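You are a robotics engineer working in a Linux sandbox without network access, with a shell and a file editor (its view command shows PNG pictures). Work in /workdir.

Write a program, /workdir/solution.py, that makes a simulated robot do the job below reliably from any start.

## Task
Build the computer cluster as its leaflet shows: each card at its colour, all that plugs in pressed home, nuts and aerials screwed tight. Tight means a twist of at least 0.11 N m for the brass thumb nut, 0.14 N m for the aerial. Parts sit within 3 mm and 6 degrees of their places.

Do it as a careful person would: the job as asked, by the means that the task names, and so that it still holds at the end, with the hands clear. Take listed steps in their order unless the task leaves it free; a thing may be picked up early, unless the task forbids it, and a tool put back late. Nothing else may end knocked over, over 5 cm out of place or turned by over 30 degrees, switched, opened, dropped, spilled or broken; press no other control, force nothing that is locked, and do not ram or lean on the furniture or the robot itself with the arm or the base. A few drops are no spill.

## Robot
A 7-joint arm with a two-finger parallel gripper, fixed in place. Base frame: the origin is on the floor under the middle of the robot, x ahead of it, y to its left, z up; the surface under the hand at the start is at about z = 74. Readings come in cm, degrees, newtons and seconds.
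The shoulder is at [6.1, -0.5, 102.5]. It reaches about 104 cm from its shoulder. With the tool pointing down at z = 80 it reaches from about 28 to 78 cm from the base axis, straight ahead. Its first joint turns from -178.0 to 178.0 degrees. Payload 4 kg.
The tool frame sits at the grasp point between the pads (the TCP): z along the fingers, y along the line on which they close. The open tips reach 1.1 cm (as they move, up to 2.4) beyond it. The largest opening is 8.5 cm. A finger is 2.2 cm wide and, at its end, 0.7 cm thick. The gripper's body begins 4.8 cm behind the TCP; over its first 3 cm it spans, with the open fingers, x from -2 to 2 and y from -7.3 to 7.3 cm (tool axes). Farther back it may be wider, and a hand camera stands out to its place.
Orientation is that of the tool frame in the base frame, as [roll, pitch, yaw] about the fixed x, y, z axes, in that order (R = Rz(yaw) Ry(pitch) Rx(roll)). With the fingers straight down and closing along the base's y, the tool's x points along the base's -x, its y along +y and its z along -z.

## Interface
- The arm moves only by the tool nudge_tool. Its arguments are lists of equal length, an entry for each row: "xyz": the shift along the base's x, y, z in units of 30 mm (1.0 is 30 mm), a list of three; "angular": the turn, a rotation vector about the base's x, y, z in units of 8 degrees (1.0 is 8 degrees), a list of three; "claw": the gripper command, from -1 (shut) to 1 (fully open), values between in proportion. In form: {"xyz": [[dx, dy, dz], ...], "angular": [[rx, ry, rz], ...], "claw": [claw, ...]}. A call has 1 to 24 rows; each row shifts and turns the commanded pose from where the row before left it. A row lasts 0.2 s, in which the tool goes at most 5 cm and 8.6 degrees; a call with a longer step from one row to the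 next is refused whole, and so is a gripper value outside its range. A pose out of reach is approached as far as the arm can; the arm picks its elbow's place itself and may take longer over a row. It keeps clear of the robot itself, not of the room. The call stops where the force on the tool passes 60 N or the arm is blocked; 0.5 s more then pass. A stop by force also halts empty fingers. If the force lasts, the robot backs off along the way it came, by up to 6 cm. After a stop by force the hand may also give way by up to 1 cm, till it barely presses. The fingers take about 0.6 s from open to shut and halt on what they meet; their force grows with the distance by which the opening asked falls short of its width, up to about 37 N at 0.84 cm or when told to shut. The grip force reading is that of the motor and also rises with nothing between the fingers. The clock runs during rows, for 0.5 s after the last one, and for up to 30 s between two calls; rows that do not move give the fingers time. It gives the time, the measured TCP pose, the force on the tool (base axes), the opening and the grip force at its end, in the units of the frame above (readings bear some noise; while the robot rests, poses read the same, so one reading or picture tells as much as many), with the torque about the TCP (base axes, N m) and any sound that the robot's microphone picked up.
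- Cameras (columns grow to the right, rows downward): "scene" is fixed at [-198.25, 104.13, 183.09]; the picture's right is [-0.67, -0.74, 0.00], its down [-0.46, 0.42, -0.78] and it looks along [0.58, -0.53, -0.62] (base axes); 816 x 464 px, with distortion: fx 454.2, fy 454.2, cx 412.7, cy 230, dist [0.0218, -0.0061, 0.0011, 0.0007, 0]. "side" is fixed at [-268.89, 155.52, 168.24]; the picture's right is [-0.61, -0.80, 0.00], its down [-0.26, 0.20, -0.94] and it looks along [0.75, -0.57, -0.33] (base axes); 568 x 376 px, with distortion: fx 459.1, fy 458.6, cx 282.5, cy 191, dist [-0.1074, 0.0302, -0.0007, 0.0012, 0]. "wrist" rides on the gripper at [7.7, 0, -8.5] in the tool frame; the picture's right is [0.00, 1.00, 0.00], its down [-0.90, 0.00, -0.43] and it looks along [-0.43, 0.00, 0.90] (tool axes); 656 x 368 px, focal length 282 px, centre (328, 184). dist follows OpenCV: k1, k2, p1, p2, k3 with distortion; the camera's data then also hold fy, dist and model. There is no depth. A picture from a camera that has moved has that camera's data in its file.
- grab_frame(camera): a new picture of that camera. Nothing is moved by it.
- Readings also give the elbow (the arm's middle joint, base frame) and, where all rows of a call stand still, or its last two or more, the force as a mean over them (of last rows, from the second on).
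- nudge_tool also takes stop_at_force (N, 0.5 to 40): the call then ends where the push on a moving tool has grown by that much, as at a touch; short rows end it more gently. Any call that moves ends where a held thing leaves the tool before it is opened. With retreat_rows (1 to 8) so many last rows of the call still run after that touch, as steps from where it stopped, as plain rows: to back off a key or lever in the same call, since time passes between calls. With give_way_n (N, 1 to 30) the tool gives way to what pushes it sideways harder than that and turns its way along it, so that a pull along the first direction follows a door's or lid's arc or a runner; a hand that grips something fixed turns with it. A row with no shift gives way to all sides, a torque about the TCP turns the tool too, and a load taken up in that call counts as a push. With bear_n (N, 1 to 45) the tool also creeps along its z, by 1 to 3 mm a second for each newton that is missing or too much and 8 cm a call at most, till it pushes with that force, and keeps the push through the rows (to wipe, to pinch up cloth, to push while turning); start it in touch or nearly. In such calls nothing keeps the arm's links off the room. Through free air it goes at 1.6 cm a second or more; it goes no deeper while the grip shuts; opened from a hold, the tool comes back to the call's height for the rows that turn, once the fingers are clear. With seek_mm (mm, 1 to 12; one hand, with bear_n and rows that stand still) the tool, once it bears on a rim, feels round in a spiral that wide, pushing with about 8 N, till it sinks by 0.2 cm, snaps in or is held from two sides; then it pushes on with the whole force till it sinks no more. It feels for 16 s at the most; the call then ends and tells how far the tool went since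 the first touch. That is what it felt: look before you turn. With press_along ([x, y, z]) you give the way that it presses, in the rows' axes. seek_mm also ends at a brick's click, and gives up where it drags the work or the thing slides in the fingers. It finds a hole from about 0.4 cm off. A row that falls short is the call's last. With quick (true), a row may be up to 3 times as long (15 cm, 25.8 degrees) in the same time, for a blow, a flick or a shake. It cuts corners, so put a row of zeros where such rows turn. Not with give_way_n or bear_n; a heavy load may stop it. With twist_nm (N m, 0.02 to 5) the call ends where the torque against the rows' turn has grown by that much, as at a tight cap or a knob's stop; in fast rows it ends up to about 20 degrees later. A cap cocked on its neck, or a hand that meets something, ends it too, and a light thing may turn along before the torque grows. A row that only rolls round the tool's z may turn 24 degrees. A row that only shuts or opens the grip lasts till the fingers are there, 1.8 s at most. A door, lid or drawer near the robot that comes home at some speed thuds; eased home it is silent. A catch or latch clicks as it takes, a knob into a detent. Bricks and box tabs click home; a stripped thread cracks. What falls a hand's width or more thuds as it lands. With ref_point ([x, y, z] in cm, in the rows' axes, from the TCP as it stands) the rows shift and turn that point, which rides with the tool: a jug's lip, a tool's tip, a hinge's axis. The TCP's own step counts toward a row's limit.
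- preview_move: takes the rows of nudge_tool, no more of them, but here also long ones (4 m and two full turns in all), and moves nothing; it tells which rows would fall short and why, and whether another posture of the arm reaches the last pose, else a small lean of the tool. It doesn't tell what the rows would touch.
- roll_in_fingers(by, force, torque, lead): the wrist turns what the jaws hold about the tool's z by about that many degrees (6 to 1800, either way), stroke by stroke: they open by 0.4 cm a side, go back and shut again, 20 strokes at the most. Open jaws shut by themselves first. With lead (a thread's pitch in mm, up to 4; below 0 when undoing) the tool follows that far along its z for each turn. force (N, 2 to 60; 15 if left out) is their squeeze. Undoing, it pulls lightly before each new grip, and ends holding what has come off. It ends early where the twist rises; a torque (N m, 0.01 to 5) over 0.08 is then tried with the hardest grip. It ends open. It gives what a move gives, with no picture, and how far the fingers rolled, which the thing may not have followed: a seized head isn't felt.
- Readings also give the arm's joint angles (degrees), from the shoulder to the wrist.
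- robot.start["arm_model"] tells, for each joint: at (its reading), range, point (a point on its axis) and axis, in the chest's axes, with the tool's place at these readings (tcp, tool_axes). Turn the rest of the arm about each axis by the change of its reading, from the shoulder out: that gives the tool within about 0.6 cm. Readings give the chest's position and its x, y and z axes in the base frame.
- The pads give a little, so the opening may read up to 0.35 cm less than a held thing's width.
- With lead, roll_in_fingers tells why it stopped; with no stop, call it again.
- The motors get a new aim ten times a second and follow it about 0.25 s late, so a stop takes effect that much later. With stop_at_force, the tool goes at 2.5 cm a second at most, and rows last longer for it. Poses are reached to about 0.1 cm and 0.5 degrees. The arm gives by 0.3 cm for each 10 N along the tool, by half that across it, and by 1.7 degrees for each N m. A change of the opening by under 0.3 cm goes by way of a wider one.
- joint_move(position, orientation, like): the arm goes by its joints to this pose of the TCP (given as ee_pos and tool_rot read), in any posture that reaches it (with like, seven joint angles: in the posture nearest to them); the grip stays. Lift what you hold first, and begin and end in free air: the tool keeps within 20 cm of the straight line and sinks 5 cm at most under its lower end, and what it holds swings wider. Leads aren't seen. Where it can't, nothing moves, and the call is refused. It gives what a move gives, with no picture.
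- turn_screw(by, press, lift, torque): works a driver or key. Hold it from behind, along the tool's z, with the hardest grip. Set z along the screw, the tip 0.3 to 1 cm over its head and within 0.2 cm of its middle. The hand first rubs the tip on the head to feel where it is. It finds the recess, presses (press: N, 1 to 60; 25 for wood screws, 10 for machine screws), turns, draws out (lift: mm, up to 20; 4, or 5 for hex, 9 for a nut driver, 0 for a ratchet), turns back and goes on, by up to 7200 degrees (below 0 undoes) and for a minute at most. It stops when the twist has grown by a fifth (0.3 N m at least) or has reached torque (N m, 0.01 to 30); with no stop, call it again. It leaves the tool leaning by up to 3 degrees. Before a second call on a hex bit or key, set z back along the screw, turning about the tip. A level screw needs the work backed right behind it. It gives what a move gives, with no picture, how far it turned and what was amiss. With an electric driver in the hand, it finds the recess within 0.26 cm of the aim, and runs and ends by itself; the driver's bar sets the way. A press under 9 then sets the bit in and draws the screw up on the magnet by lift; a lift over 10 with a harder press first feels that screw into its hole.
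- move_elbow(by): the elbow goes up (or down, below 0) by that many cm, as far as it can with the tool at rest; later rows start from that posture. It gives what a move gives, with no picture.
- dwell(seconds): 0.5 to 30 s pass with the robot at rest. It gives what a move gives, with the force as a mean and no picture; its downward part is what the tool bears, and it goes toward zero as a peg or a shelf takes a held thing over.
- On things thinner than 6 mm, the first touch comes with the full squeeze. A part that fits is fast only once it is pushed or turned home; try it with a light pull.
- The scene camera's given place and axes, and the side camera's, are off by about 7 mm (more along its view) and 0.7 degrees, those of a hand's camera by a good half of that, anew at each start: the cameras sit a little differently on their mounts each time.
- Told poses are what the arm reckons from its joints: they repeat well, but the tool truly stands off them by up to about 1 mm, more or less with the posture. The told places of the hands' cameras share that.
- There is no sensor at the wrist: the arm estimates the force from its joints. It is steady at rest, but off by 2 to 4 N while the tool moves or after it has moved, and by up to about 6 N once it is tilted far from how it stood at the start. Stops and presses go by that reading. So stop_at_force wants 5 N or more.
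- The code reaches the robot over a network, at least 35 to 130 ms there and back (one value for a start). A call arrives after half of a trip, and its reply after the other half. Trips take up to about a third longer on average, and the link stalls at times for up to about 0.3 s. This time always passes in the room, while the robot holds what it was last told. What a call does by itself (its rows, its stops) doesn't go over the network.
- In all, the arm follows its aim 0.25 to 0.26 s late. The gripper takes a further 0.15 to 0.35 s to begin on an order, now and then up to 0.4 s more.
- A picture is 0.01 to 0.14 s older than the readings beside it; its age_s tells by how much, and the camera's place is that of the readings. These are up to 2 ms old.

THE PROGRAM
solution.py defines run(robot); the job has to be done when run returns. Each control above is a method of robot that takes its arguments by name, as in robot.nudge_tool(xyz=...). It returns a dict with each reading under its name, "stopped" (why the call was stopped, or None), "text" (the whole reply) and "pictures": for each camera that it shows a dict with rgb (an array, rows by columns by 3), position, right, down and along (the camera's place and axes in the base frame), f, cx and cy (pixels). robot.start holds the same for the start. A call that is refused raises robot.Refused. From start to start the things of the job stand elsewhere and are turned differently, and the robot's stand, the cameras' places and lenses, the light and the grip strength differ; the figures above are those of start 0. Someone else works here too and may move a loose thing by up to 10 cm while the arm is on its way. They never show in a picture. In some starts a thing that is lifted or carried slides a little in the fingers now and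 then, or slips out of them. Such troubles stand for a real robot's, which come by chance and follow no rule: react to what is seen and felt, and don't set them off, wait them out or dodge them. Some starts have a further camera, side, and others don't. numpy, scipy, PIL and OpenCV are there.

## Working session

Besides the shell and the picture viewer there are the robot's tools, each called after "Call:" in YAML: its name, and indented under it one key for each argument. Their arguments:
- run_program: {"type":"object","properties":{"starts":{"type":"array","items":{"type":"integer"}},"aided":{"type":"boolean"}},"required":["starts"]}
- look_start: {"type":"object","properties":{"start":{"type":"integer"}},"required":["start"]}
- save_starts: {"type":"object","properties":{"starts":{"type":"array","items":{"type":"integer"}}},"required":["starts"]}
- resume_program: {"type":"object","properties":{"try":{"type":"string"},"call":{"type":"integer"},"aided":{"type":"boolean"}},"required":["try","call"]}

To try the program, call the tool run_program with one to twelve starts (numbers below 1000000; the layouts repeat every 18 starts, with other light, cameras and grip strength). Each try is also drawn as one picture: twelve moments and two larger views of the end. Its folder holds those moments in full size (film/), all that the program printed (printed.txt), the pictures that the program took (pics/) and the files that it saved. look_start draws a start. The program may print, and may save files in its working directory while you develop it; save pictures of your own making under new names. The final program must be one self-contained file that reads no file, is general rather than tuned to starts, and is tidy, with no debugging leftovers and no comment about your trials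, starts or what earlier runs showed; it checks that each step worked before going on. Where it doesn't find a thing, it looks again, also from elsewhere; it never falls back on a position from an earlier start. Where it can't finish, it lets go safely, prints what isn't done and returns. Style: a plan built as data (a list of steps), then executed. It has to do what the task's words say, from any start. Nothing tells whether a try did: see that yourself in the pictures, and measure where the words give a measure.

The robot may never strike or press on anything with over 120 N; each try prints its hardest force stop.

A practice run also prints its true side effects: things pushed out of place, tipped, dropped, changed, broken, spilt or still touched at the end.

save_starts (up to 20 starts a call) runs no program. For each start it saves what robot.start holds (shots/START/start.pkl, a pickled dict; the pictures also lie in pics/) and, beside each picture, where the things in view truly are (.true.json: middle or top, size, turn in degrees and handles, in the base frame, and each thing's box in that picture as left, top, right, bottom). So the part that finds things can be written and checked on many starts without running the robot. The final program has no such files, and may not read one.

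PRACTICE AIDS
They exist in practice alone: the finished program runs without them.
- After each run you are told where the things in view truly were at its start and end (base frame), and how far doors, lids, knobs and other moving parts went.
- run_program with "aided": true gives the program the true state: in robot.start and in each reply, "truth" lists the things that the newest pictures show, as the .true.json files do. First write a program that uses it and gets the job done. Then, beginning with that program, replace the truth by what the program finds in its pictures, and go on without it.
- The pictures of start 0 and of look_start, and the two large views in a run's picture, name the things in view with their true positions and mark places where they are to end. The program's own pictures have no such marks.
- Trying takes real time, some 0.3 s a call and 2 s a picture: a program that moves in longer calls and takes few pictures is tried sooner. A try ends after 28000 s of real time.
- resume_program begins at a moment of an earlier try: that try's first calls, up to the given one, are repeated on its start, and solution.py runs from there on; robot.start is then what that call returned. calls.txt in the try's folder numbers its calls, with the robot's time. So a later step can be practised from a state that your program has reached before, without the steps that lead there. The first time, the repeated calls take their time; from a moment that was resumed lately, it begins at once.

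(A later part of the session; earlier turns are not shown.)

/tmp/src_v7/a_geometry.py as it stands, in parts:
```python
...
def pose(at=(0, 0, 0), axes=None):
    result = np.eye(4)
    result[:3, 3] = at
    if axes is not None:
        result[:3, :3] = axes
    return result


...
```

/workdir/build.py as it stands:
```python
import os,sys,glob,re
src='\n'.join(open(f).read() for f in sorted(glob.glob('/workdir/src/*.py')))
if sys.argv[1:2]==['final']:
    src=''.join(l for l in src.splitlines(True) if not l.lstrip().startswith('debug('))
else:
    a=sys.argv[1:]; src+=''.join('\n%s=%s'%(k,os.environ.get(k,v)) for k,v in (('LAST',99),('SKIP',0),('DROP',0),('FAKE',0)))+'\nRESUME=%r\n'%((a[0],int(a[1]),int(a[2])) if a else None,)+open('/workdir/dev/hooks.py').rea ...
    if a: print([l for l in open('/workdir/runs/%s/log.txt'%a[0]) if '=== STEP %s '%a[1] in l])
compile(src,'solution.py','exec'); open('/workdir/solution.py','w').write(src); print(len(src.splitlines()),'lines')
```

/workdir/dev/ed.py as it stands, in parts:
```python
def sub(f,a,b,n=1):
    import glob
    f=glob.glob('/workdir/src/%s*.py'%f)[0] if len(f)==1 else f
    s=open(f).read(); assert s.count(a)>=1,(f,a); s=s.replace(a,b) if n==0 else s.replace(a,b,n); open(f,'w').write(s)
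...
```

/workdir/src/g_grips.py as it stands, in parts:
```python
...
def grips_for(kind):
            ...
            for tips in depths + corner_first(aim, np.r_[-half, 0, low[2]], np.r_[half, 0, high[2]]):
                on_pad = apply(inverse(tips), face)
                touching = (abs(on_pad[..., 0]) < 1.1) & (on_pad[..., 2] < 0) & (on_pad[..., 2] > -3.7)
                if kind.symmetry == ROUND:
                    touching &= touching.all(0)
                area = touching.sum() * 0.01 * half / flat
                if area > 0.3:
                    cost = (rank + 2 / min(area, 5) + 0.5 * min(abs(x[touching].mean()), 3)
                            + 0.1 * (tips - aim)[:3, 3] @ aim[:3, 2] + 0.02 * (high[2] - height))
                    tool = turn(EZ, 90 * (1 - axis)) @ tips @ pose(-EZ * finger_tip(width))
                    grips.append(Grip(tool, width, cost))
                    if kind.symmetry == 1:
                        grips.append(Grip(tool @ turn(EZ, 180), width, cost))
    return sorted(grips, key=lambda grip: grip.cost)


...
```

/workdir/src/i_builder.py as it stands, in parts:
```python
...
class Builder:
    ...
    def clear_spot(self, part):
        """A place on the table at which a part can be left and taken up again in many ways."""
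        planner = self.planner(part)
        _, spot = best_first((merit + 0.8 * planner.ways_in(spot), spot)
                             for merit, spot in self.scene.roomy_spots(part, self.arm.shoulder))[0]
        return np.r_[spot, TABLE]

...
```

```bash
cd /workdir; cat src/i_builder.py
```

```text
# ---------------------------------------------------------------- the plan

PITCH = 0.08    # of the threads


@dataclass
class Step:
    """One part to put in: its seat on the chassis, how deep it enters, and how it is made fast."""
    kind: Kind
    seat: tuple
    entry: float
    plug_force: float = 0.0     # N, for a part that plugs in
    twist: float = 0.0          # N m, for a part that is screwed on
    turns: int = 0              # of its thread
    search: int = 3             # mm, how far to feel round for the opening

    @property
    def top(self):
        """The middle of the seated part's top."""
        return self.seat + EZ * self.kind.shape.high[2]


def make_plan(slots):
    """The leaflet's steps in their order, given the slot for each colour of card."""
    return [
        Step(POWER, (-5.2, -6.9, 1.15), entry=0.75, plug_force=30),
        Step(RADIO, (5.2, -6.9, 1.15), entry=0.75, plug_force=30),
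        Step(FILTER, (-13.4, 0, BOARD_TOP), entry=1.55),
        Step(FAN, (-10.2, 0, BOARD_TOP), entry=1.55),
        *(Step(DRIVE, (x, 0, BOARD_TOP), entry=2.15, plug_force=20) for x in (13.4, 10.4)),
        *(Step(CARDS[colour], (x, 0, 1.2), entry=4.25, plug_force=30, search=0) for colour, x in slots.items()),
        Step(BAR, (0, -1.4, 9.6), entry=1.4),
        *(Step(NUT, (*post, 10.4), entry=0.6, twist=0.17, turns=6) for post in POSTS),
        *(Step(STICK, (x, 1.4, 8.8), entry=0.75, plug_force=22) for x in SLOTS),
        *(Step(AERIAL, (*jack, 3.0), entry=0.8, twist=0.2, turns=3) for jack in JACKS),
    ]


# ---------------------------------------------------------------- carrying it out

ATTEMPTS = 10
HOVER = 0.5     # how far over the table a part may be let go, if the fingers reach beyond it


class Builder:
    """Carries out the steps of a plan."""

    def __init__(self, robot, plan):
        self.arm = Arm(robot)
        self.scene = Scene(step.kind for step in plan)
        self.scout = Scout(self.arm, self.scene)
        self.grip = None    # the latest one

    @property
    def holds(self):
        return self.arm.opening > 0.3

    @property
    def holds_as_gripped(self):
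        return not self.grip.rough and abs(self.arm.opening - self.grip.width) < 0.4

    def planner(self, part, **options):
        return GripPlanner(self.arm, self.scene, part, **options)

    def seat(self, step):
        """Where the part is let go: in its seat, or on the start of its thread."""
        place = raised(pose(step.seat), step.turns * PITCH)
        return Site(place, self.scene.chassis, step.entry, easy_lean=20, roll=80 if step.twist else 0)

    def upright_over(self, point, bearings, opening, *without):
        """A free, upright pose with the finger tips at a point of the chassis, or None."""
        arm, others = self.arm, self.scene.bodies(*without)
        tools = [self.scene.chassis.at @ hand_pose(point + EZ * finger_tip(opening), bearing) for bearing in bearings]
        free = [tool for tool in tools if arm.reaches(raised(tool, 2))
                and clearance(hand_shape(opening), tool, others) > 0.3]
        return min(free, key=lambda tool: abs(arm.attitude(tool)[0] - arm.attitude(arm.at)[0]), default=None)

    def bring_within_reach(self, plan):
        """Slides the chassis a little by its rails, if an upright hand does not reach all its seats."""
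        arm, chassis = self.arm, self.scene.chassis
        tools = [hand_pose(step.top + EZ * (0 if step.twist else 4.5), 0) for step in plan]
        others = self.scene.bodies(chassis)
        room = clearance(CHASSIS.shape, chassis.at, others, 3)
        shifts, turns = np.arange(-3, 3.1, 0.5), np.radians(np.arange(-12, 13, 2))
        moves = [(x, y, 0, 0, 0, yaw) for x in shifts for y in shifts for yaw in turns if np.hypot(x, y) < 3.1]
        places = (moved(chassis.at, move) for move in sorted(moves, key=lambda move: norm([*move[:2], 20 * move[5]])))
        goal = next((at for at in places if all(arm.spans(at @ tool) for tool in tools)
                     and clearance(CHASSIS.shape, at, others, 3) >= room), chassis.at)
        debug("reach", step_between(chassis.at, goal))
        tool = self.upright_over(np.array([SLOTS[1], 0, RAIL_TOP - 0.5]), (0, 180), WIDEST)
        if tool is None or np.allclose(goal, chassis.at):
            return
        self.scout.travel(raised(tool, 2))
        arm.creep(raised(tool, 2), tool)
        arm.set_opening(0)
        try:
            arm.glide(goal @ inverse(chassis.at) @ arm.at, stride=0.3, stop_at_force=30)
        finally:
            self.let_go(WIDEST)
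            chassis.put(goal)
        self.scout.locate(chassis)

    def pick(self, part, stance):
        """Grips a part as the stance says, after a last look at it."""
        arm, scene = self.arm, self.scene
        view = self.scout.look(withdrawn(stance.tool, 5))
        for other in scene.held_by(part.holder) if part.holder in scene.racks else ():
            if other is not part and norm(other.middle - part.middle) < 5:
                scene.follow(other, [view])
        if not scene.follow(part, [view]) or apart(part.at @ stance.grip.tool, stance.tool)[0] > 1:
            self.scout.locate(part)
            if norm(part.middle - apply(stance.at, part.kind.shape.middle)) > 0.25:
                raise Setback("it was not where it had been seen")
            part.put(stance.at, part.holder)
            self.scout.travel(withdrawn(stance.tool, 5))
        tool = part.at @ stance.grip.tool
        arm.set_opening(stance.opening)
        arm.creep(withdrawn(tool, 4), tool)
        self.take_hold(part, stance.grip)

    def take_hold(self, part, grip):
        """Shuts the fingers on a part, checks its width, and lifts it clear."""
        arm, scene = self.arm, self.scene
        place, opening = inverse(arm.at) @ part.at, arm.aperture
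        arm.set_opening(0)
        debug("gripped", part, grip.width, arm.opening)
        if not self.holds or not (-2 if grip.rough else -0.4) < arm.opening - grip.width < 0.3:
            self.let_go(opening)
            self.scout.locate(part)
            raise Setback("the fingers did not close on it as they should")
        between = centred(place, grip.tool)
        upright = pose(part.at[:3, 3] - apply(arm.at, between[:3, 3])) @ arm.at if part.holder else arm.at
        part.place, part.holder, self.grip = between, arm, Grip(inverse(between), arm.opening, rough=grip.rough)
        part.imprint = Imprint(self.scout.look(), part.kind.shape, between, scene.bodies(part))
        debug("imprinted", part)
        arm.glide(upright, raised(upright, 3), stride=0.8)

    def let_go(self, opening):
        self.arm.set_opening(opening)
        for part in self.scene.held_by(self.arm):
            part.put(part.at)
            part.quality = 0
        self.arm.glide(withdrawn(self.arm.at, 4), stride=1.5)

    def clear_spot(self, part):
        """A place on the table at which a part can be left and taken up again in many ways."""
        planner = self.planner(part)
        _, spot = best_first((merit + 0.8 * planner.ways_in(spot), spot)
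                             for merit, spot in self.scene.roomy_spots(part, self.arm.shoulder))[0]
        return np.r_[spot, TABLE]

    def table_sites(self, part):
        """The sites on a clear spot at which a part is upright, and those at which it lies."""
        spot, others = pose(self.clear_spot(part)), self.scene.bodies(part)
        upright, *lying = [[Site(at) for at in (spot @ turn(EZ, yaw) @ rest for yaw in range(0, 360, 45))
                            if clearance(part.kind.shape, at, others) > 0.5] for rest in part.kind.rests]
        return upright, sorted(sum(lying, []), key=lambda site: round(apply(site.at, part.kind.shape.middle)[2], 1))

    def stopovers(self, part):
        """The sites at which a part can be left on its way: upright ones, and ones where it lies."""
        upright, lying = self.table_sites(part)
        pockets = [Site(inverse(holder.at) @ at, holder, holder.kind.shape.high[2] + TABLE - at[2, 3])
                   for holder, at in self.scene.free_pockets(part.kind)]
        return upright if part.kind.stands else pockets, lying

    def route(self, part, goal):
        """The stance in which to grip a part, and the site to take it to: the goal, or one on the way there."""
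        planner, start = self.planner(part), Site(part.at, misses=part.misses)
        direct = planner.best(start, goal)
        if direct and (lean_of(direct[2].tool) < 20 or not part.kind.stands):
            return direct, goal
        anyhow = planner.best(start)
        if not anyhow:
            return planner.best(start, grips=rough_grips(part.kind.shape, part.at)), None
        upright, lying = self.stopovers(part)

        def moves(source, sites):
            return [(chosen[0], chosen, site) for site in sites if (chosen := planner.best(source, site))]

        def choices():
            yield moves(start, upright)
            yield moves(start, [goal])
            turns = moves(start, (Site(raised(site.at, HOVER)) for site in lying
                                  if np.greater(apart(site.at, start.at), (3, 20)).any()))
            yield [(cost + onward[0], chosen, site) for cost, chosen, site in turns
                   for onward in moves(Site(raised(site.at, -HOVER)), [goal, *upright[::2]])]
            yield [move for move in turns if move[2].at[2, :3] @ start.at[2, :3] < 0.9]
            yield [(0, anyhow, None)]

        return min(next(filter(None, choices())), key=lambda move: move[0])[1:]

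    def fetch(self, part, goal):
        """Picks a part up, and gives the site to take it to, or None if it has to be put down first."""
        if part.missing or not (part.holder or part.quality):
            self.scout.locate(part)
        chosen, site = self.route(part, goal)
        debug("plan", part, chosen, "goal" if site is goal else site and site.at[2, :3], site and site.at[:2, 3])
        if not chosen:
            part.quality, part.misses = 0, ()
            raise Setback("no grip was found for it")
        part.put(chosen[1].at, part.holder)
        part.misses += (chosen[1].tool,)
        self.pick(part, chosen[1])
        part.misses = part.misses[:-1]
        return site

    def set_straight(self, part):
        """Lets the held part settle on the table between loose fingers, and grips it as it was gripped first."""
        arm, grip = self.arm, self.grip
        stances = filter(None, (self.stance_for(part, site) for site in self.table_sites(part)[0]))
        stance = min(stances, key=lambda stance: stance.cost, default=None)
        if not stance:
            return
        self.touch_down(stance.tool)
        arm.set_opening(grip.width + 0.45)
        part.put(stance.at)
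        if not self.scene.follow_along(part, self.scout.look()):
            self.let_go(grip.width + 2)
            raise Setback("it did not settle upright")
        arm.creep(part.at @ grip.tool)
        self.take_hold(part, grip)

    def touch_down(self, tool):
        self.scout.travel(raised(tool, 3))
        self.arm.glide(raised(tool, 3), stride=2, stop_at_force=15)
        self.arm.touch(raised(tool, -1.5))

    def stance_for(self, part, site):
        """The stance in which the held part is at the site, if there is one."""
        grip = Grip(inverse(part.place), self.grip.width)
        return self.holds_as_gripped and self.planner(part, margin=0).stance(grip, site)

    def put_in(self, part, site, plug_force=0, search=3):
        """Brings the held part over a site, feels it in and lets go."""
        arm, scene = self.arm, self.scene
        stance = self.stance_for(part, site)
        if not stance:
            raise Setback("it cannot be put there as it is held")
        twin = inverse(site.at) @ stance.at
        self.scout.travel(raised(stance.tool, site.entry + 2.5))
        for rise in (1.8, 0.7):
            view = self.scout.look()
            if not self.holds_as_gripped:
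                raise Setback("it has slipped")
            scene.follow_in_fingers(part, view)
            if site.holder and (not scene.follow(site.holder, [view]) or apart(site.at @ twin, stance.at)[0] > 1):
                self.scout.locate(site.holder)
                raise Setback(f"the {site.holder.kind.name} was not where it had been seen")
            arm.creep(raised(site.at @ twin @ inverse(part.place), site.entry + rise))
        debug("before", part, site.at)
        self.feel_in(part, site, plug_force, search)
        self.let_go(stance.opening)
        part.put(site.at @ twin, site.holder)

    def feel_in(self, part, site, plug_force, search):
        """Lowers the held part till it bears, feels round for the opening if need be, and presses a plug in."""
        arm = self.arm

        def entered():
            offset = (part.at - site.at)[:3, 3]
            debug("seek", part, offset, arm.reply)
            return -0.7 < offset[2] < 0.55 * site.entry and norm(offset[:2]) < 0.45

        arm.touch(raised(arm.at, (site.at - part.at)[2, 3] - 0.4))
        if not site.holder:
            return
        if search and not entered():
            arm.nudge(bear_n=plug_force or TOUCH, seek_mm=search, press_along=[0, 0, -1])
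        if entered() and plug_force and not arm.latched:
            arm.nudge(np.zeros((8, 6)), bear_n=plug_force, press_along=[0, 0, -1])
        if not entered() and not (plug_force and arm.latched):
            arm.glide(raised(arm.at, 1.5), stride=1)
            raise Setback("it did not go in")

    def confirm(self, part):
        """Checks by sight that a part is in its place on the chassis."""
        scene, view = self.scene, self.scout.look(self.arm.at)
        if not scene.follow(scene.chassis, [view]):
            self.scout.locate(scene.chassis)
        if not scene.shows(part, [view]) and not scene.shows(part, self.scout.look_round(part, 20, 2)):
            part.put(part.at)
            raise Setback("it is not in its place")

    def press_down(self, part, step):
        """Presses on a part with the shut fingers, and checks by its snap or its height that it is home."""
        arm = self.arm
        tool = self.upright_over(step.top, range(0, 360, 45), 0, part)
        if tool is None:
            raise Setback("there is no room to press on it")
        self.scout.travel(raised(tool, 3))
        arm.set_opening(0)
        arm.glide(raised(tool, 2.5))
        arm.touch(raised(tool, -0.8))
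        if step.plug_force:
            arm.nudge(np.zeros((10, 6)), bear_n=step.plug_force)
        excess = arm.at[2, 3] - tool[2, 3]
        debug("pressed", part, excess, arm.reply.get("heard"), arm.reply["contact_force"])
        arm.glide(raised(arm.at, 3), stride=1.5)
        if not (arm.latched if step.plug_force else abs(excess) < 0.3):
            part.put(raised(part.at, excess))
            raise Setback("it is not home")

    def tighten(self, part, step):
        """Screws on a part that stands on its thread, till the twist is reached."""
        arm = self.arm
        chosen = self.planner(part).best(Site(part.at, entry=-1, easy_lean=0.1, roll=80))
        if not chosen or lean_of(chosen[1].tool) > 2:
            raise Setback("the upright hand does not get to it")
        stance = chosen[1]
        self.scout.travel(withdrawn(stance.tool, 4))
        arm.set_opening(stance.opening)
        arm.creep(withdrawn(stance.tool, 1.5), stance.tool)
        turns, tight = 0, False
        while not tight and turns < step.turns + 4:
            arm.creep(raised(stance.tool, -PITCH * min(turns, step.turns)))
            reply = arm.call("roll_in_fingers", by=480, torque=step.twist, lead=10 * PITCH)
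            debug("roll", part, step_between(stance.tool, arm.at)[:3], reply)
            if arm.opening < stance.grip.width:
                break
            turns += max(reply["fingers rolled"], 60) / 360
            tight = "torque asked" in str(reply["stopped"])
        self.let_go(stance.opening)
        if not tight:
            raise Setback("it did not come tight")
        part.place = pose(step.seat)

    def attempt(self, part, step, failures):
        arm, seat = self.arm, self.seat(step)
        search = min(step.search + failures, 7) if step.search or failures > 3 else 0
        if part.holder is arm and not part.kind.stands and abs(part.place[1, 0]) > 0.9:
            self.set_straight(part)
        if part.holder is arm and (part.kind.stands or not self.stance_for(part, seat)):
            self.put_aside()
        for moves in range(6):
            if part.holder is self.scene.chassis:
                break
            site = seat if part.holder is arm else self.fetch(part, seat)
            if site:
                self.put_in(part, site, step.plug_force * (site is seat), search)
            else:
                self.put_aside(tumble=self.grip.rough and moves % 2)
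        else:
            raise Setback("it could not be turned upright")
        self.confirm(part)
        if step.twist:
            self.tighten(part, step)
        elif not self.arm.latched:
            self.press_down(part, step)

    def put_aside(self, tumble=False):
        """Puts down what the fingers hold: upright, else lying, else just as it hangs or tilted to fall over."""
        arm, scout = self.arm, self.scout
        for part in self.scene.held_by(arm):
            for sites in self.stopovers(part):
                options = [(stance.cost, site) for site in sites
                           if part.holder is arm and (stance := self.stance_for(part, site))]
                with contextlib.suppress(Setback):
                    if options:
                        self.put_in(part, min(options, key=lambda option: option[0])[1], search=0)
                self.check_hold()
            if part.holder is arm:
                spot, tilt = self.clear_spot(part), turn(EX, 40 * tumble)
                tools = [scout.above(arm.eased(hand_pose(spot, bearing_of(spot - arm.shoulder) + roll) @ tilt), TABLE)
                         for roll in (0, 45, -45, 90, -90, 135)]
                self.touch_down(max(tools, key=lambda tool: (arm.reaches(tool), scout.room(tool, 3))))
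                arm.glide(raised(arm.at, 0.7 * tumble))
                self.let_go(arm.opening + 2)

    def check_hold(self):
        """Notes a part that has left the fingers as missing below the hand."""
        for part in self.scene.held_by(self.arm):
            self.arm.nudge()
            if not self.holds:
                part.put(raised(part.at, TABLE + 3 - part.middle[2]))
                part.missing = True

    def carry_out(self, step):
        """Does a step, trying again and in other ways where it does not work."""
        scene = self.scene
        part = min((part for part in scene.parts if part.kind is step.kind and part.holder is not scene.chassis),
                   key=lambda part: part.missing)
        self.arm.latched = False
        for failures in range(ATTEMPTS):
            try:
                if failures in (4, 7):
                    self.put_aside()
                    self.scout.take_stock_again()
                return self.attempt(part, step, failures)
            except Setback as setback:
                print(f"{part.kind.name}: {setback}")
                debug("SETBACK", part, setback)
                self.check_hold()
        raise Setback(f"the {part.kind.name} could not be put in")

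    def stand_clear(self):
        with contextlib.suppress(Setback):
            self.put_aside()
        with contextlib.suppress(Setback):
            self.scout.travel(self.scout.above(self.arm.at, TABLE + 25))


def run(robot):
    plan = make_plan(dict(zip(CARDS, SLOTS)))
    builder = Builder(robot, plan)
    try:
        plan = make_plan(builder.scout.take_stock())
        debug("step", 0, builder)
        with contextlib.suppress(Setback):
            builder.bring_within_reach(plan)
        while plan:
            debug("step", 19 - len(plan), builder)
            builder.carry_out(plan[0])
            plan.pop(0)
        print("The cluster is built.")
    except Setback as setback:
        print(f"Stopped, as {setback}. Not done:", ", ".join(step.kind.name for step in plan))
    builder.stand_clear()
```

```bash
cd /workdir; cat src/b_models.py; cat dev/u31.py dev/u13.py dev/ed.py
```

```text
# ---------------------------------------------------------------- what the things look like

# A paint is a colour as seen from above, and how surely it shows as that.
# The hand's paint only hides what is behind it.
MAT, WOOD, HAND = (120, 140, 145, 0.6), (206, 176, 128, 0.6), (0, 0, 0, -1)
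CREAM, WHITE, PAPER = (212, 206, 186, 1), (244, 246, 234, 1), (260, 257, 243, 0.3)
BOARD, BLACK, GRAPHITE = (66, 66, 65, 1), (35, 34, 32, 1), (80, 81, 79, 1)
SILVER, STEEL, FINS = (215, 215, 210, 0.5), (195, 198, 194, 0.3), (140, 136, 133, 0.2)
BRASS, ORANGE, TIN = (204, 165, 62, 0.7), (250, 150, 80, 1), (175, 165, 142, 0.6)
TEAL, PURPLE, LABEL = (72, 180, 170, 1), (136, 96, 172, 1), (165, 155, 130, 0.3)
BORE = (70, 52, 20, 0.4)
CARD_PAINTS = {"red": (235, 92, 78, 1), "yellow": (244, 210, 112, 1),
               "green": (90, 175, 116, 1), "blue": (90, 135, 219, 1)}

TABLE = 74.0
BOARD_TOP = 1.06
CARD_HEIGHT = 8.35
SLOTS = (-4.8, -1.6, 1.6, 4.8)
LABEL_Y, RAIL_Y, RAIL_TOP = -4.3, 3.23, 6.2
POSTS = [(-7.8, -1.4), (7.8, -1.4)]
JACKS = [(-13.26, 7.4), (13.26, 7.4)]
ROUND = 0


@dataclass(eq=False)
class Kind:
    """A sort of thing. Its first solid is the one to grip; its origin is under its foot."""
    name: str
    shape: Shape
    symmetry: int = 2       # how often it is the same in a turn about z, or ROUND
    jaws: tuple = ()        # its axes along which the fingers may close, the best first
    alike: tuple = ()       # other directions that may point down, with the thing as good as upright
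    pockets: tuple = ()     # of a rack: (kind, place) pairs
    lettering: tuple = ()   # its width, bottom and top on both x faces, if only that tells up from down
    marks: tuple = ()       # (point, paint, weight) by which to spot it, if not by its shape

    def twins(self, step=15):
        """The turns about z that leave the thing as it is."""
        return [turn(EZ, angle) for angle in range(0, 360, 360 // self.symmetry if self.symmetry else step)]

    @property
    def stands(self):
        """Whether its foot is wide enough to leave it upright on the table."""
        corners = self.shape.corners.reshape(-1, 3)
        return np.ptp(corners[corners[:, 2] < 0.01, :2], axis=0).min() > 0.13 * self.shape.high[2]

    @cached_property
    def rests(self):
        """The poses in which it can rest on level ground, upright first."""
        if not self.jaws:
            return [pose()]
        planes = ConvexHull(self.shape.corners.reshape(-1, 3)).equations
        weight = self.shape.middle * 0.7 + self.shape.solids[0].corners.mean(0) * 0.3
        downs, rests = [-EZ, *self.alike], [pose()]
        for down, offset in zip(planes[:, :3], planes[:, 3]):
            foot = weight - down * (weight @ down + offset)
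            known = max((apply(twin, downs) @ down).max() for twin in self.twins())
            if (planes[:, :3] @ foot + planes[:, 3]).max() < 1e-6 and known < 0.98:
                tip = Rotation.align_vectors(-EZ, down)[0].as_matrix()
                downs.append(down)
                rests.append(pose(-tip @ foot, tip))
        return rests


def card_shape(paint):
    return Shape([box(1.6, 5.6, 6.95, CARD_HEIGHT, paint), box(0.16, 6.4, 0.75, 6.95, paint),
                  box(0.16, 4.0, 0, 0.75, BRASS, y=0.65), box(0.8, 2.6, 2.7, 5.3, FINS, x=0.48),
                  box(0.42, 1.03, 8, CARD_HEIGHT + 0.002, BLACK, y=1.4)])


def chassis_shape():
    solids = [box(29.55, 17.55, 0, BOARD_TOP, BOARD), box(30.3, 18.3, 0.78, 0.89, SILVER)]
    for x in SLOTS:
        solids.append(box(2.22, 0.92, 1, BOARD_TOP + 0.01, LABEL, x, LABEL_Y))
        solids += [box(0.94, 0.75, BOARD_TOP, RAIL_TOP, CREAM, x, y) for y in (-RAIL_Y, RAIL_Y)]
    for place in POSTS:
        solids += [rod(1.1, BOARD_TOP, 9.6, BRASS, *place, sides=6), rod(0.48, 9.6, 11, SILVER, *place)]
    for place in JACKS:
        solids += [rod(1.32, BOARD_TOP, 3, BRASS, *place, sides=6), rod(0.54, 3, 4, SILVER, *place)]
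    for width, depth, top, x, y in ((2, 6, 2.6, -10.2, 0), (0.8, 6, 2.6, -13.4, 0),
                                    (0.8, 5.4, 3.2, 10.4, 0), (0.8, 5.4, 3.2, 13.4, 0),
                                    (2.6, 0.6, 1.9, -5.2, -6.9), (1.4, 0.8, 1.9, 5.2, -6.9)):
        solids += pocket(width + 0.03, depth + 0.03, 0.34, BOARD_TOP, top, CREAM, x, y)
    return Shape(solids)


def rack(name, plate, foot, wall_top, pockets, symmetry=2, lean=0):
    """A plate with pockets, given as (kind, x, width, depth); one without a width is a peg."""
    solids = [plate]
    for _, x, width, depth in pockets:
        solids += (pocket(width, depth, 0.3, 0.35, wall_top, CREAM, x) if width
                   else [rod(depth, 0.35, wall_top, CREAM, x)])
    places = tuple((kind, pose((x, 0, foot)) @ turn(EY, lean)) for kind, x, _, _ in pockets)
    return Kind(name, Shape(solids), symmetry, pockets=places)


POWER = Kind("power module", Shape([box(5, 2.54, 0.72, 2.6, PURPLE), box(4.64, 2.42, 2.6, 3.35, FINS),
                                    box(2.6, 0.6, 0, 0.75, BRASS)]), jaws=(1, 0))
RADIO = Kind("radio module", Shape([box(3.75, 2.37, 0.77, 2.55, TEAL), box(2.45, 1.53, 2.5, 2.56, TIN),
                                    box(1.4, 0.8, 0, 0.77, BRASS)]), jaws=(1, 0))
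FILTER = Kind("dust filter", Shape([box(0.8, 6, 0, 7, ORANGE)]
                                   + [box(0.81, 1.45, 0.6, 5.5, BLACK, y=y) for y in (-1.75, 0, 1.75)]),
              jaws=(0, 1))
FAN = Kind("fan", Shape([box(2, 5.88, 0, 5.92, GRAPHITE)]), jaws=(0, 1), alike=(EY, EZ))
DRIVE = Kind("drive", Shape([box(0.8, 5.4, 0, 7.8, STEEL)]), jaws=(0, 1), lettering=(2.8, 4.3, 6.0))
CARDS = {colour: Kind(f"{colour} card", card_shape(paint), 1, (0, 1))
         for colour, paint in CARD_PAINTS.items()}
BAR = Kind("locking bar", Shape([box(17.37, 1.49, 0, 0.78, SILVER)]
                                + [rod(0.56, -0.002, 0.782, GRAPHITE, x) for x, _ in POSTS]),
           jaws=(1,), alike=(EZ,))
NUT = Kind("thumb nut", Shape([rod(2.2, 0.3, 1.27, BRASS), rod(1.2, 0, 0.3, BRASS),
                               rod(0.58, -0.002, 1.272, BORE)]), ROUND, (0,))
STICK = Kind("boot stick", Shape([box(0.77, 1.53, 0.72, 3.37, WHITE), box(0.28, 0.84, 0, 0.75, STEEL)]),
             jaws=(0, 1))
AERIAL = Kind("aerial", Shape([rod(1.22, 2.5, 8.9, BLACK, top_diameter=0.75), rod(1.26, 0, 2.5, BLACK)]),
              ROUND, (0,))
CHASSIS = Kind("chassis", chassis_shape(), 1)
RECLINED = turn(EX, -30)
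LEAFLET = Kind("leaflet", Shape([box(42, 0.2, 0.3, 31, PAPER).placed(RECLINED),
                                 box(11.2, 0.22, 1.4, 8.2, BOARD, x=12.5).placed(RECLINED)]), 1,
               marks=(*((apply(RECLINED, (x, 0, 1.2)), PAPER, 0.14) for x in range(-18, 6, 4)),
                      *(((x, -1, 0), PAPER, -0.06) for x in range(-18, 19, 4)),
                      *((apply(RECLINED, (side * x, 0, z)), PAPER, weight)
                        for x, weight in ((20, 0.06), (22, -0.06)) for side in (-1, 1) for z in (1.2, 3, 7)),
                      *((apply(RECLINED, (x, 0, z)), PAPER, -0.05) for x in (8, 12, 17) for z in (3, 7))))
GROUND = Shape([box(400, 400, TABLE - 20, TABLE, MAT)])
RACKS = [
    rack("card rack", box(15.6, 8.4, 0, 0.35, CREAM), 0.41, 1.7,
         [(CARDS[colour], x, 0.22, 6.5)
          for colour, x in zip(("yellow", "blue", "red", "green"), (-5.4, -1.8, 1.8, 5.4))], 1, lean=2.6),
    rack("drive rack", box(15.6, 7.6, 0, 0.35, CREAM), 0.4, 1.7,
         [(DRIVE, -5.2, 0.9, 5.5), (DRIVE, -1.2, 0.9, 5.5), (FILTER, 2.8, 0.9, 6.1)], 1),
    rack("stick rack", box(15, 3, 0, 0.35, CREAM), 0.5, 1.25,
         [(STICK, x, 0.3, 0.86) for x in (-5.1, -1.7, 1.7, 5.1)]),
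    rack("aerial rack", box(8, 3, 0, 0.35, CREAM), 0.4, 1.3, [(AERIAL, x, 0, 0.45) for x in (-2, 2)]),
    rack("module rack", box(16, 4.4, 0, 0.35, CREAM), 0.45, 1.2,
         [(POWER, -4.2, 2.7, 0.7), (RADIO, 4, 1.5, 0.9)], 1),
]


def finger_tip(opening):
    """How far the finger tips reach beyond the TCP."""
    return np.sqrt(5.749 ** 2 - (opening / 2 - 0.55) ** 2) - 3.3


@lru_cache(maxsize=None)
def hand_shape(opening, whole=True):
    """The fingers with their links, and if whole also the palm, the wrist and the camera."""
    y, z, wide = opening / 2, finger_tip(opening), 6.4 + 0.11 * opening
    sections = [
        (2.2, [(y, z), (y + 0.7, z), (y + 0.7, z - 3.75), (y, z - 3.75)]),
        (1.6, [(y + 0.6, z - 0.1), (y + 1.2, z - 0.8), (y + 1.55, z - 3.4), (y + 0.6, z - 3.75)]),
        (1.6, [(y + 0.3, z - 3.8), (y + 1.5, z - 3.4), (y + 3.2, z - 4.5), (y + 0.3, z - 5.5)]),
        (3.3, [(y + 0.2, z - 4.4), (y + 0.9, z - 3.9), (y + 1.6, z - 4.3), (2.6, -8.5), (0.6, -8.5)]),
        (2.7, [(y + 1.4, z - 5), (y + 2.9, z - 4.4), (wide, -6.8), (wide, -9.5), (2, -9.5)])]
    solids = [slab(width, np.multiply(section, (side, 1)), HAND)
              for width, section in sections for side in (-1, 1)]
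    if whole:
        solids += [box(4, 6, -7.8, -4.8, HAND), box(7.6, 9, -12, -7.8, HAND),
                   box(6.2, 9.6, -12.5, -7.2, HAND, x=6.6), rod(10, -35, -12, HAND)]
    return Shape(solids)
from D import *
# nominal plans on logged states, compared with the log
import re
for r in sys.argv[1:]:
    out=''
    for n in range(19):
        try: b=builder_of(state_of(r,n),int(r[4:]))
        except FileNotFoundError: continue
        s=b.scene; step=PLAN[n]; part=[p for p in s.parts if p.kind is step.kind and p.holder is not s.chassis][0]
        c=b.planner(part).best(Site(part.at),b.seat(step))
        out+=' %d:'%n+('%.1f/%.1f/%.0f/%.0f'%(c[0],apply(c[1].grip.tool,EZ*finger_tip(c[1].grip.width))[2],lean_of(c[1].tool),lean_of(c[2].tool)) if c else 'NONE')
        if n in (2,13): t=time.time(); sp=b.clear_spot(part); out+='[%d %d w%d %.1fs]'%(*apply(inverse(s.chassis.at),sp)[:2],b.planner(part).ways_in(sp[:2]),time.time()-t)
    print(r,out)
from D import *
for n in map(int,sys.argv[1:]):
    b=builder_of(state_of("016_29",min(n,18)),29); s=b.scene; step=PLAN[n]
    part=[p for p in s.parts if p.kind is step.kind and p.holder is not s.chassis][0]; k=part.kind
    spot=s.clear_spot(part,b.arm.shoulder); goal=b.seat(step); print(k.name,len(grips_for(k)))
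    for rest in k.rests[1:]:
        res=''; t=time.time()
        for yaw in (10,130,250):
            part.put(spot@turn(EZ,yaw)@rest); res+=' |'
            for i in range(5):
                try: c,site=b.route(part,goal)
                except Setback: res+=' NONE'; break
                if site is None: res+=' ANY'; break
                res+=' %s%.0f'%('G' if site is goal else 'U' if site.at[2,2]>.99 else 'L',c[0])
                if site is goal: break
                part.put(raised(c[2].at,0 if site.at[2,2]>.99 else -HOVER),site.holder)
        print('   up=',np.round(rest[2,:3],1),res,'%.1fs'%((time.time()-t)/3))
def sub(f,a,b,n=1):
    import glob
    f=glob.glob('/workdir/src/%s*.py'%f)[0] if len(f)==1 else f
    s=open(f).read(); assert s.count(a)>=1,(f,a); s=s.replace(a,b) if n==0 else s.replace(a,b,n); open(f,'w').write(s)
def between(f,a,b,new):
    import glob
    f=glob.glob('/workdir/src/%s*.py'%f)[0] if len(f)==1 else f
    s=open(f).read(); i=s.index(a); j=s.index(b,i+1) if b else len(s); open(f,'w').write(s[:i]+new+s[j:])
```

```bash
cd /workdir/dev; cat > e17.py <<'E'
from ed import *
sub('g',"+ 0.02 * (high[2] - height))","+ 0.8 * (high[2] - height) / length)")
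sub('/workdir/dev/u13.py',"spot=s.clear_spot(part,b.arm.shoulder)","spot=pose(b.clear_spot(part))")
E
grep -q "0.8 \* (high\[2\] - height)" ../src/g_grips.py || python e17.py; cd ..; python build.py; cd dev; cat D.py; timeout 250 python u31.py 018_109 018_112 018_115; ls ../runs | grep 016
```

```text
2291 lines
import pickle,sys,types,time,glob,os
os.environ.setdefault('OMP_NUM_THREADS','1'); os.environ.setdefault('OPENBLAS_NUM_THREADS','1')
for f in sorted(glob.glob('/workdir/src/*.py')): exec(compile(open(f).read(),f,'exec'))
from mont import mont
U=np.array([1,-1,0])/2**.5; V=np.array([1,1,0])/2**.5
np.set_printoptions(suppress=True,linewidth=200,precision=3)
def uvz(u,v,z): return U*u+V*v+EZ*z
STARTS=[0,1,2,3,4,5,6,8,9,10,12,13,14,15]
NAMES={'cluster chassis':CHASSIS,'dust filter':FILTER,'cluster fan':FAN,'locking bar':BAR,'boot stick':STICK,'storage drive':DRIVE,'power module':POWER,'radio module':RADIO,'brass thumb nut':NUT,'aerial':AERIAL,**{c+' computer card':k for c,k in CARDS.items()}}
def true_pose(t):
    k=NAMES[t['name']]; R=turn(EZ,t['yaw'])
    if 'card' in t['name']: R=R@turn(EY,2.7)
    if t['tilt']>80: R=R@turn(EX,90)
    return pose(t['centre'])@R@pose(-k.shape.middle if k is not CHASSIS else (0,0,-5.6))
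def dataset(n,cal=True):
    S=pickle.load(open('/workdir/data/s%d.pkl'%n,'rb')); lens=Lens(); c=np.vstack([s['pictures']['wrist']['rgb'][::4,::4].reshape(-1,3) for s in S[:6]]).astype(np.float32); c=c[(c[:,1]>1.04*c[:,0])&(c[:,1]<1.35*c[:,0])&(c[:,1]>70)]; lens.gain=np.float32(MAT[:3])/np.median(c,0)
    if cal: lens.offset=pickle.load(open('/workdir/data/cal.pkl','rb'))[n][0]
    Vs=[]; T=[]
    for s in S:
        v=View(s['pictures']['wrist'],s['read']['grip_width'],lens); v.tag=s['tag']; v.truth=s['truth']; Vs.append(v)
        if v.tag in('survey','cal'):
            for t in s['truth']:
                if t['name'] in NAMES and not any(t['name']==q['name'] and norm(np.subtract(t['centre'],q['centre']))<1 for q in T): T.append(t)
    return Vs,[(NAMES[t['name']],true_pose(t)) for t in T]
def draw(v,bodies,others=[],scale=3,pad=12,reach=2,size=None):
    outs=[(Outline(v,s,a,bodies[:i]+bodies[i+1:]+others,3),a) for i,(s,a) in enumerate(bodies)]
    px=[v.project(apply(at,o.points)) for o,at in outs]; allp=np.vstack(px)
    if not len(allp): return np.zeros((10,10,3),np.uint8)
    lo=np.maximum(allp.min(0)-pad,0).astype(int); hi=(allp.max(0)+pad).astype(int); crop=v.rgb[lo[1]:hi[1],lo[0]:hi[0],::-1]
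    if size: scale=min(size[0]/crop.shape[1],size[1]/crop.shape[0])
    im=cv2.resize(crop,None,fx=scale,fy=scale,interpolation=cv2.INTER_CUBIC); im=(255*(im/255.)**0.75).astype(np.uint8)
    for (o,at),p in zip(outs,px):
        off,w=o.match(at,reach)
        for q,a,b in zip(p,off,w): cv2.circle(im,tuple(np.round(((q-lo+.5)*scale-.5)*16).astype(int).tolist()),14,(0,255,0) if b>0 and abs(a)<.7 else (255,0,255),-1,cv2.LINE_AA,4)
    return np.ascontiguousarray(im[::-1,::-1])
def show(ims,cols,labels=None,name='a'): cv2.imwrite('/workdir/v/%s.png'%name,mont(ims,cols,1,labels))

def full_truth(n,T):
    cal=pickle.load(open('/workdir/data/cal.pkl','rb')); tr=[a for k,a in T if k is CHASSIS][0]; T=[(k,pose(cal[n][1][:3,3]-tr[:3,3])@a) for k,a in T]
    f=[a for k,a in T if k is FILTER][0]; f=pose(np.r_[f[:2,3],74])@turn(EZ,-45)
    return T+[(RACKS[k],f@pose((x-29.3,y-8.58,0))) for k,(x,y) in enumerate(((-26.53,6.53),(26.5,8.58),(-26.53,-13),(31,-1.98),(26.5,-13.03)))]
def err(k,a,T):
    L=[(norm(apply(a,k.shape.middle)-apply(b,k.shape.middle)),min(apart(a@t,b)[1] for t in k.twins(2))) for q,b in T if q is k]
    return min(L) if L else (-1,-1)

class FakeArm:
    at=None
def load_run(name):
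    L=[]
    with open('/workdir/runs/%s/views.pkl'%name,'rb') as f:
        while True:
            try: L.append(pickle.load(f))
            except EOFError: return L
KIT=[POWER,RADIO,FILTER,FAN,DRIVE,DRIVE,*CARDS.values(),BAR,NUT,NUT,*[STICK]*4,AERIAL,AERIAL]
def scene_of(st):
    s=Scene(KIT); arm=FakeArm(); arm.at=st['arm']; T=[s.chassis,s.leaflet,*s.racks,*s.parts]; H=T+[arm]; s.lens.offset,s.lens.gain=st['lens']
    for t,d in zip(T,st['things']): vars(t).update(d); t.holder=None if d['holder'] is None else H[d['holder']]
    s.arm=arm; return s
def view_of(rec,lens):
    p=dict(rec['p']); p['rgb']=cv2.imdecode(p['rgb'],1); v=View(p,rec['w'],lens); v.truth=rec['truth']; return v
HOOK=[lambda *a:None]
def debug(*a): HOOK[0](*a)
class FakeRobot:
    class Refused(Exception): pass
    def __init__(s,n): s.start=pickle.load(open('/workdir/shots/%d/start.pkl'%(n%18),'rb'))
PLAN=make_plan(dict(zip(CARDS, SLOTS)))
def builder_of(st,n=0):
    b=Builder(FakeRobot(n),PLAN); s=b.scene; b.arm.at=st['arm']; T=[s.chassis,s.leaflet,*s.racks,*s.parts]; H=T+[b.arm]; s.lens.offset,s.lens.gain=st['lens']; s.first_clear_spots=s.clear_spots=st.get('clear')
    for t,d in zip(T,st['things']): vars(t).update(d); t.holder=None if d['holder'] is None else H[d['holder']]
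    return b
def state_of(run,n): return pickle.load(open('/workdir/runs/%s/state%d.pkl'%(run.replace('_','_start'),n),'rb'))
018_109  0:2.4/1.7/0/0 1:3.3/1.9/0/0 2:2.1/4.5/15/15[11 -16 w4 0.3s] 3:3.4/4.4/0/0 4:0.9/5.7/7/7 5:2.1/5.3/7/7 6:2.3/7.2/2/0 7:3.7/7.4/3/0 8:3.2/7.4/3/0 9:3.1/7.4/3/0 10:2.5/0.1/0/0 11:1.4/0.3/0/0 12:1.4/0.3/0/0 13:1.3/1.5/0/0[11 -13 w3 0.4s] 14:1.5/1.5/0/0 15:1.4/1.5/0/0 16:1.4/1.5/0/0 17:0.9/5.2/0/0 18:0.9/5.2/0/0
018_112  0:2.5/1.7/0/0 1:2.6/1.9/0/0 2:1.0/5.2/7/7[3 -16 w4 0.3s] 3:3.5/4.4/0/0 4:0.7/5.7/1/0 5:1.5/6.0/0/0 6:2.2/7.2/3/0 7:3.7/7.4/3/0 8:3.1/7.4/3/0 9:3.1/7.4/3/0 10:2.5/0.1/0/0 11:1.4/0.3/0/0 12:1.4/0.3/0/0 13:1.3/1.5/0/0[-29 -4 w2 0.5s] 14:1.5/1.5/0/0 15:1.5/1.5/0/0 16:1.4/1.5/0/0 17:0.9/5.2/0/0 18:0.9/5.2/0/0
018_115  0:2.4/1.7/0/0 1:2.6/1.7/0/0 2:1.0/5.2/7/7[7 17 w2 0.3s] 3:2.6/3.5/15/15 4:0.7/5.7/0/0 5:2.4/6.7/7/7 6:2.5/7.2/8/7 7:4.5/7.4/8/7 8:3.1/7.4/3/0 9:3.7/7.4/8/7 10:3.1/0.1/0/0 11:1.4/0.3/0/0 12:1.4/0.3/0/0 13:1.3/1.5/1/0[9 -14 w3 0.3s] 14:1.5/1.5/0/0 15:1.5/1.5/0/0 16:1.4/1.5/0/0 17:0.9/5.2/0/0 18:0.9/5.2/0/0
016_start24
016_start29
```

```bash
cd /workdir/dev; (timeout 550 python u13.py 12 13 16 17 > /tmp/a.txt 2>&1 &  timeout 550 python u13.py 14 2 9 0 5 > /tmp/b.txt 2>&1; wait); cat /tmp/a.txt /tmp/b.txt
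```

```text
thumb nut 418
   up= [ 1.  -0.3  0. ]  | G7 | U7 G1 | L1 U7 G1 2.7s
   up= [-0.  0. -1.]  | L6 L2 U7 G1 | L6 L2 U7 G1 | L6 L2 U7 G1 9.9s
boot stick 986
   up= [0. 1. 0.]  | G9 | L1 G8 | G8 1.2s
   up= [-1.  0.  0.]  | L3 G12 | L3 G12 | G15 1.6s
   up= [-0.  0. -1.]  | L5 G8 | L7 G12 | L5 G8 3.6s
boot stick 986
   up= [0. 1. 0.]  | U5 G1 | L1 G8 | G8 1.6s
   up= [-1.  0.  0.]  | L3 G12 | U9 G1 | G15 1.2s
   up= [-0.  0. -1.]  | L5 G8 | L7 G12 | L5 G8 3.5s
aerial 480
   up= [ 0.7  0.7 -0. ]  | U8 G1 | L1 U8 G1 | L1 U8 G1 3.8s
   up= [-0.  0. -1.]  | L5 U8 G1 | L5 U8 G1 | L5 U8 G1 8.0s
boot stick 986
   up= [0. 1. 0.]  | G8 | L1 G9 | G8 1.3s
   up= [-1.  0.  0.]  | L3 G12 | U9 G2 | G14 1.5s
   up= [-0.  0. -1.]  | L5 G9 | L7 G12 | L5 G9 3.8s
dust filter 2843
   up= [-0. -1.  0.]  | L1 G7 | G7 | L1 G7 7.4s
   up= [-0.  0. -1.]  | L6 G7 | L4 G7 | L6 G7 7.2s
   up= [1. 0. 0.]  | U10 G1 | L10 L4 G7 | L3 G14 3.8s
blue card 2040
   up= [0.  0.4 0.9]  | G3 | U2 G3 | G4 1.1s
   up= [0. 1. 0.]  | G9 | L5 L5 U5 G3 | G9 6.1s
   up= [ 0.  0. -1.]  | L5 L3 G4 | L6 U5 G3 | L5 L3 G4 13.5s
   up= [1.  0.  0.1]  | G8 | G8 | L4 G9 0.6s
   up= [-1.  0.  0.]  | L4 G11 | L4 G11 | L4 G11 1.8s
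   up= [-0. -1.  0.]  | L1 U5 G3 | U5 G3 | L1 U5 G3 7.2s
power module 1344
   up= [0.  0.6 0.8]  | G3 | U3 G2 | G3 1.0s
   up= [1. 0. 0.]  | U5 G2 | U5 G2 | L1 U5 G2 7.3s
   up= [0. 1. 0.]  | U6 G2 | L5 G3 | U10 G2 3.9s
   up= [-0.  0. -1.]  | L5 U5 G2 | L5 U5 G2 | L7 U5 G2 10.2s
drive 2843
   up= [0. 1. 0.]  | G7 | L1 U4 G1 | G7 4.4s
   up= [-1.  0.  0.]  | L3 G11 | G11 | U10 G1 1.1s
   up= [-0.  0. -1.]  | L4 U4 G1 | L4 U4 G1 | L4 U4 G1 10.0s
```

```bash
cd /workdir; rm -rf runs/*/pics; python build.py; cat dev/hooks.py
```

```text
2291 lines
# development hooks: logging, saving views and states
import pickle,time,os,resource
np.set_printoptions(suppress=True,linewidth=200,precision=2)
DEV=dict(truth=[],calls=0,pics=0,t=0,log=open('log.txt','w'),t0=time.time())
TN={'chassis':'cluster chassis','fan':'cluster fan','drive':'storage drive','thumb nut':'brass thumb nut',**{c+' card':c+' computer card' for c in CARDS}}
class Proxy:
    def __init__(s,r): s._r=r; s.start=r.start; s.Refused=r.Refused
    def __getattr__(s,n):
        f=getattr(s._r,n)
        def g(**kw):
            if n=='nudge_tool' and DEV.get('drop') is not None:
                k=DEV['drop']; m=len(kw['claw']); DEV['drop']-=m
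                if k<m or 'stop_at_force' in kw:
                    k=min(k,m-1); DEV['drop']=None; c=min(1,2*(DEV['w']+1.5)/8.5-1); Z=[[0,0,0]]*3
                    f(xyz=(kw['xyz']+Z)[:k+4][:24],angular=(kw['angular']+Z)[:k+4][:24],claw=([-1]*k+[c]*4)[:24]); DEV['calls']+=2
                    d=dict(f(xyz=Z[:1],angular=Z[:1],claw=[-1])); d['stopped']='DROPPED'; DEV['w']=d['grip_width']; log('DROPPED',d['ee_pos']); return d
            d=f(**kw); DEV['calls']+=1
            if 'truth' in d: DEV['truth']=d['truth']
            if n=='grab_frame':
                p=dict(d['pictures']['wrist']); p['rgb']=cv2.imencode('.png',p['rgb'])[1]
                with open('views.pkl','ab') as o: pickle.dump(dict(p=p,w=DEV.get('w',8.5),truth=d.get('truth'),call=DEV['calls'],state=state(DEV['b']) if 'b' in DEV else None),o)
                DEV['pics']+=1
            elif 'time_s' in d:
                DEV['t']=d['time_s']; DEV['w']=d['grip_width']
                if (d.get('heard') or d['stopped']) and 'bear_n' not in kw and n!='roll_in_fingers' and (d.get('heard') or kw.get('stop_at_force')!=TOUCH): log('  !',n,d.get('heard'),(d['stopped'] or '')[:60],d['ee_pos'],d['contact_force'],d['grip_width'])
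            return d
        return g
PLAN=make_plan(dict(zip(CARDS, SLOTS)))
def things(b): s=b.scene; return [s.chassis,s.leaflet,*s.racks,*s.parts]
def state(b,full=False):
    T=things(b); H=T+[b.arm]
    return dict(clear=b.scene.clear_spots if full else None,lens=(b.scene.lens.offset,b.scene.lens.gain),arm=b.arm.at,aperture=b.arm.aperture,things=[{**{k:v for k,v in vars(t).items() if k not in('kind','holder','imprint')},'imprint':bool(t.imprint) or None,'holder':None if t.holder is None else H.index(t.holder)} for t in T])
def restore(b,st):
    T=things(b); H=T+[b.arm]; b.scene.lens.offset,b.scene.lens.gain=st['lens']; b.arm.aperture=st['aperture']; b.scene.first_clear_spots=b.scene.clear_spots=st.get('clear')
    for t,d in zip(T,st['things']): vars(t).update(d); t.holder=None if d['holder'] is None else H[d['holder']]
def log(*a): print('%4d p%d c%d'%(DEV['t'],DEV['pics']-1,DEV['calls']),*[('%.2f'%x if isinstance(x,float) else x) for x in a],file=DEV['log'],flush=True)
def terr(th,at):
    k=th.kind; m=apply(at,(0,0,5.6) if k is CHASSIS else k.shape.middle); L=[t for t in DEV['truth'] if t['name']==TN.get(k.name,k.name)]
    if not L: return ''
    t=min(L,key=lambda t:norm(m-t['centre'])); return 'ERR %s yaw%.0f tilt%.0f/%d'%(m-t['centre'],(bearing_of(at[:3,0])-t['yaw']+90)%180-90,np.degrees(np.arccos(min(1,at[2,2]))),t['tilt'])
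def debug(tag,*a):
    if tag=='step':
        if a[0]>=LAST: raise Setback('enough')
        DEV['b']=a[1]; pickle.dump(state(a[1],True),open('state%d.pkl'%a[0],'wb')); log('=== STEP',a[0],PLAN[a[0]].kind.name if a[0]<len(PLAN) else '','real %d cpu %d mem %d'%(time.time()-DEV['t0'],time.process_time(),resource.getrusage(0).ru_maxrss/1024))
    elif tag in('follow','pocket','spot','inspect','held','confirm'):
        th,score,at=a[:3]
        if at is None: return log(tag,th.kind.name,'hidden')
        d=step_between(th.at if th.place is not None else at,at); R=th.holder.at[:3,:3] if th.holder else np.eye(3)
        log(tag,th.kind.name,float(score),*(['at',apply(at,th.kind.shape.middle),at[2,:3]] if tag in('spot','inspect') else []),'d',d[:3]@R,np.round(np.degrees(d[3:]@R),1),terr(th,at),*a[3:])
    elif tag=='plan':
        c=a[1]; log(tag,a[0].kind.name,c and 'ROUGH '*c[1].grip.rough+'cost %.2f w%.1f grip %s '%(c[0],c[1].grip.width,apply(c[1].grip.tool,EZ*finger_tip(c[1].grip.width)))+' | '.join('lean%.0f roll%.0f open%.1f c%.2f'%(lean_of(s.tool),DEV['b'].arm.attitude(s.tool)[0],s.opening,s.cost) for s in c[1:]),*a[2:])
    elif tag=='imprinted':
        if DROP and id(a[0]) not in DEV:
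            DEV[id(a[0])]=1; rng=DEV.setdefault('rng',np.random.default_rng(int(abs(DEV['b'].arm.at[0,3])*1000)))
            if rng.random()<DROP: DEV['drop']=int(rng.integers(2,22))
        if FAKE and id(a[0]) not in DEV:
            DEV[id(a[0])]=1; arm=DEV['b'].arm; rng=DEV.setdefault('rng',np.random.default_rng(int(arm.at[0,3]*100))); w=arm.opening; at0=arm.at
            z,ang=rng.uniform(.2,.3 if a[0].kind in(BAR,NUT) else .6),rng.uniform(-6,6); P=pose(EZ*rng.uniform(0,2)); S=P@pose(EZ*z)@turn(EY,ang)@inverse(P)
            arm.set_opening(w+.6); arm.creep(at0@inverse(S)); arm.set_opening(0); S=inverse(arm.at)@at0
            log('FAKE',a[0].kind.name,z,ang,step_between(a[0].place,S@a[0].place)[:3]); pickle.dump(S,open('fake%d.pkl'%(DEV['pics']-1),'wb'))
            arm.glide(raised(arm.at,3),stride=.8); g=arm.glide
            def once(*a,**k): del arm.glide
            arm.glide=once
    elif tag=='before': log(tag,a[0].kind.name,step_between(a[1],a[0].at)[:3],terr(a[0],a[0].at))
    elif tag in('seek','roll'):
        r=a[2]
        if DEV.get('last') is r: return
        DEV['last']=r; log(tag,a[0].kind.name,a[1],(r['stopped'] or '')[:60].replace('stopped in row 1: ',''),r.get('heard'),r.get('the tool went since the first touch',r.get('fingers rolled')),'F',r['contact_force'],'w',r['grip_width'],'j7',r['joint angles'][6],terr(a[0],a[0].at))
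    else: log(tag,*[x.kind.name if isinstance(x,Thing) else x for x in a])
_run=run
def run(robot):
    try:
        if not RESUME: return _run(Proxy(robot))
        b=Builder(Proxy(robot),PLAN); restore(b,pickle.load(open('/workdir/runs/%s/state%d.pkl'%RESUME[:2],'rb')))
        for n in range(RESUME[1],RESUME[2]):
            debug('step',n,b)
            if n==0: b.bring_within_reach(PLAN)
            try: b.carry_out(PLAN[n])
            except Setback as e: print('FAILED',n,e); break
        else: debug('step',RESUME[2],b)
        b.stand_clear()
    finally: log('end real %d'%(time.time()-DEV['t0']))

if os.environ.get('SKIP') or SKIP:
    ATTEMPTS=SKIP; _co=Builder.carry_out
    def co(self,step):
        if step.kind is STICK and not any(p.kind in CARDS.values() and abs(p.place[0,3]-step.seat[0])<1 for p in self.scene.held_by(self.scene.chassis)): return
        if step.kind is NUT and not any(p.kind is BAR for p in self.scene.held_by(self.scene.chassis)): return
        try: _co(self,step)
        except Setback as e: print('SKIPPED',e); log('SKIPPED',e); self.put_aside()
    Builder.carry_out=co

if DROP: Builder.tighten=lambda *a:None
if DROP:
    import builtins
    def print(*a,**k):
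        if 'file' in k or 'SKIP' in str(a[0]): builtins.print(*a,**k)
```

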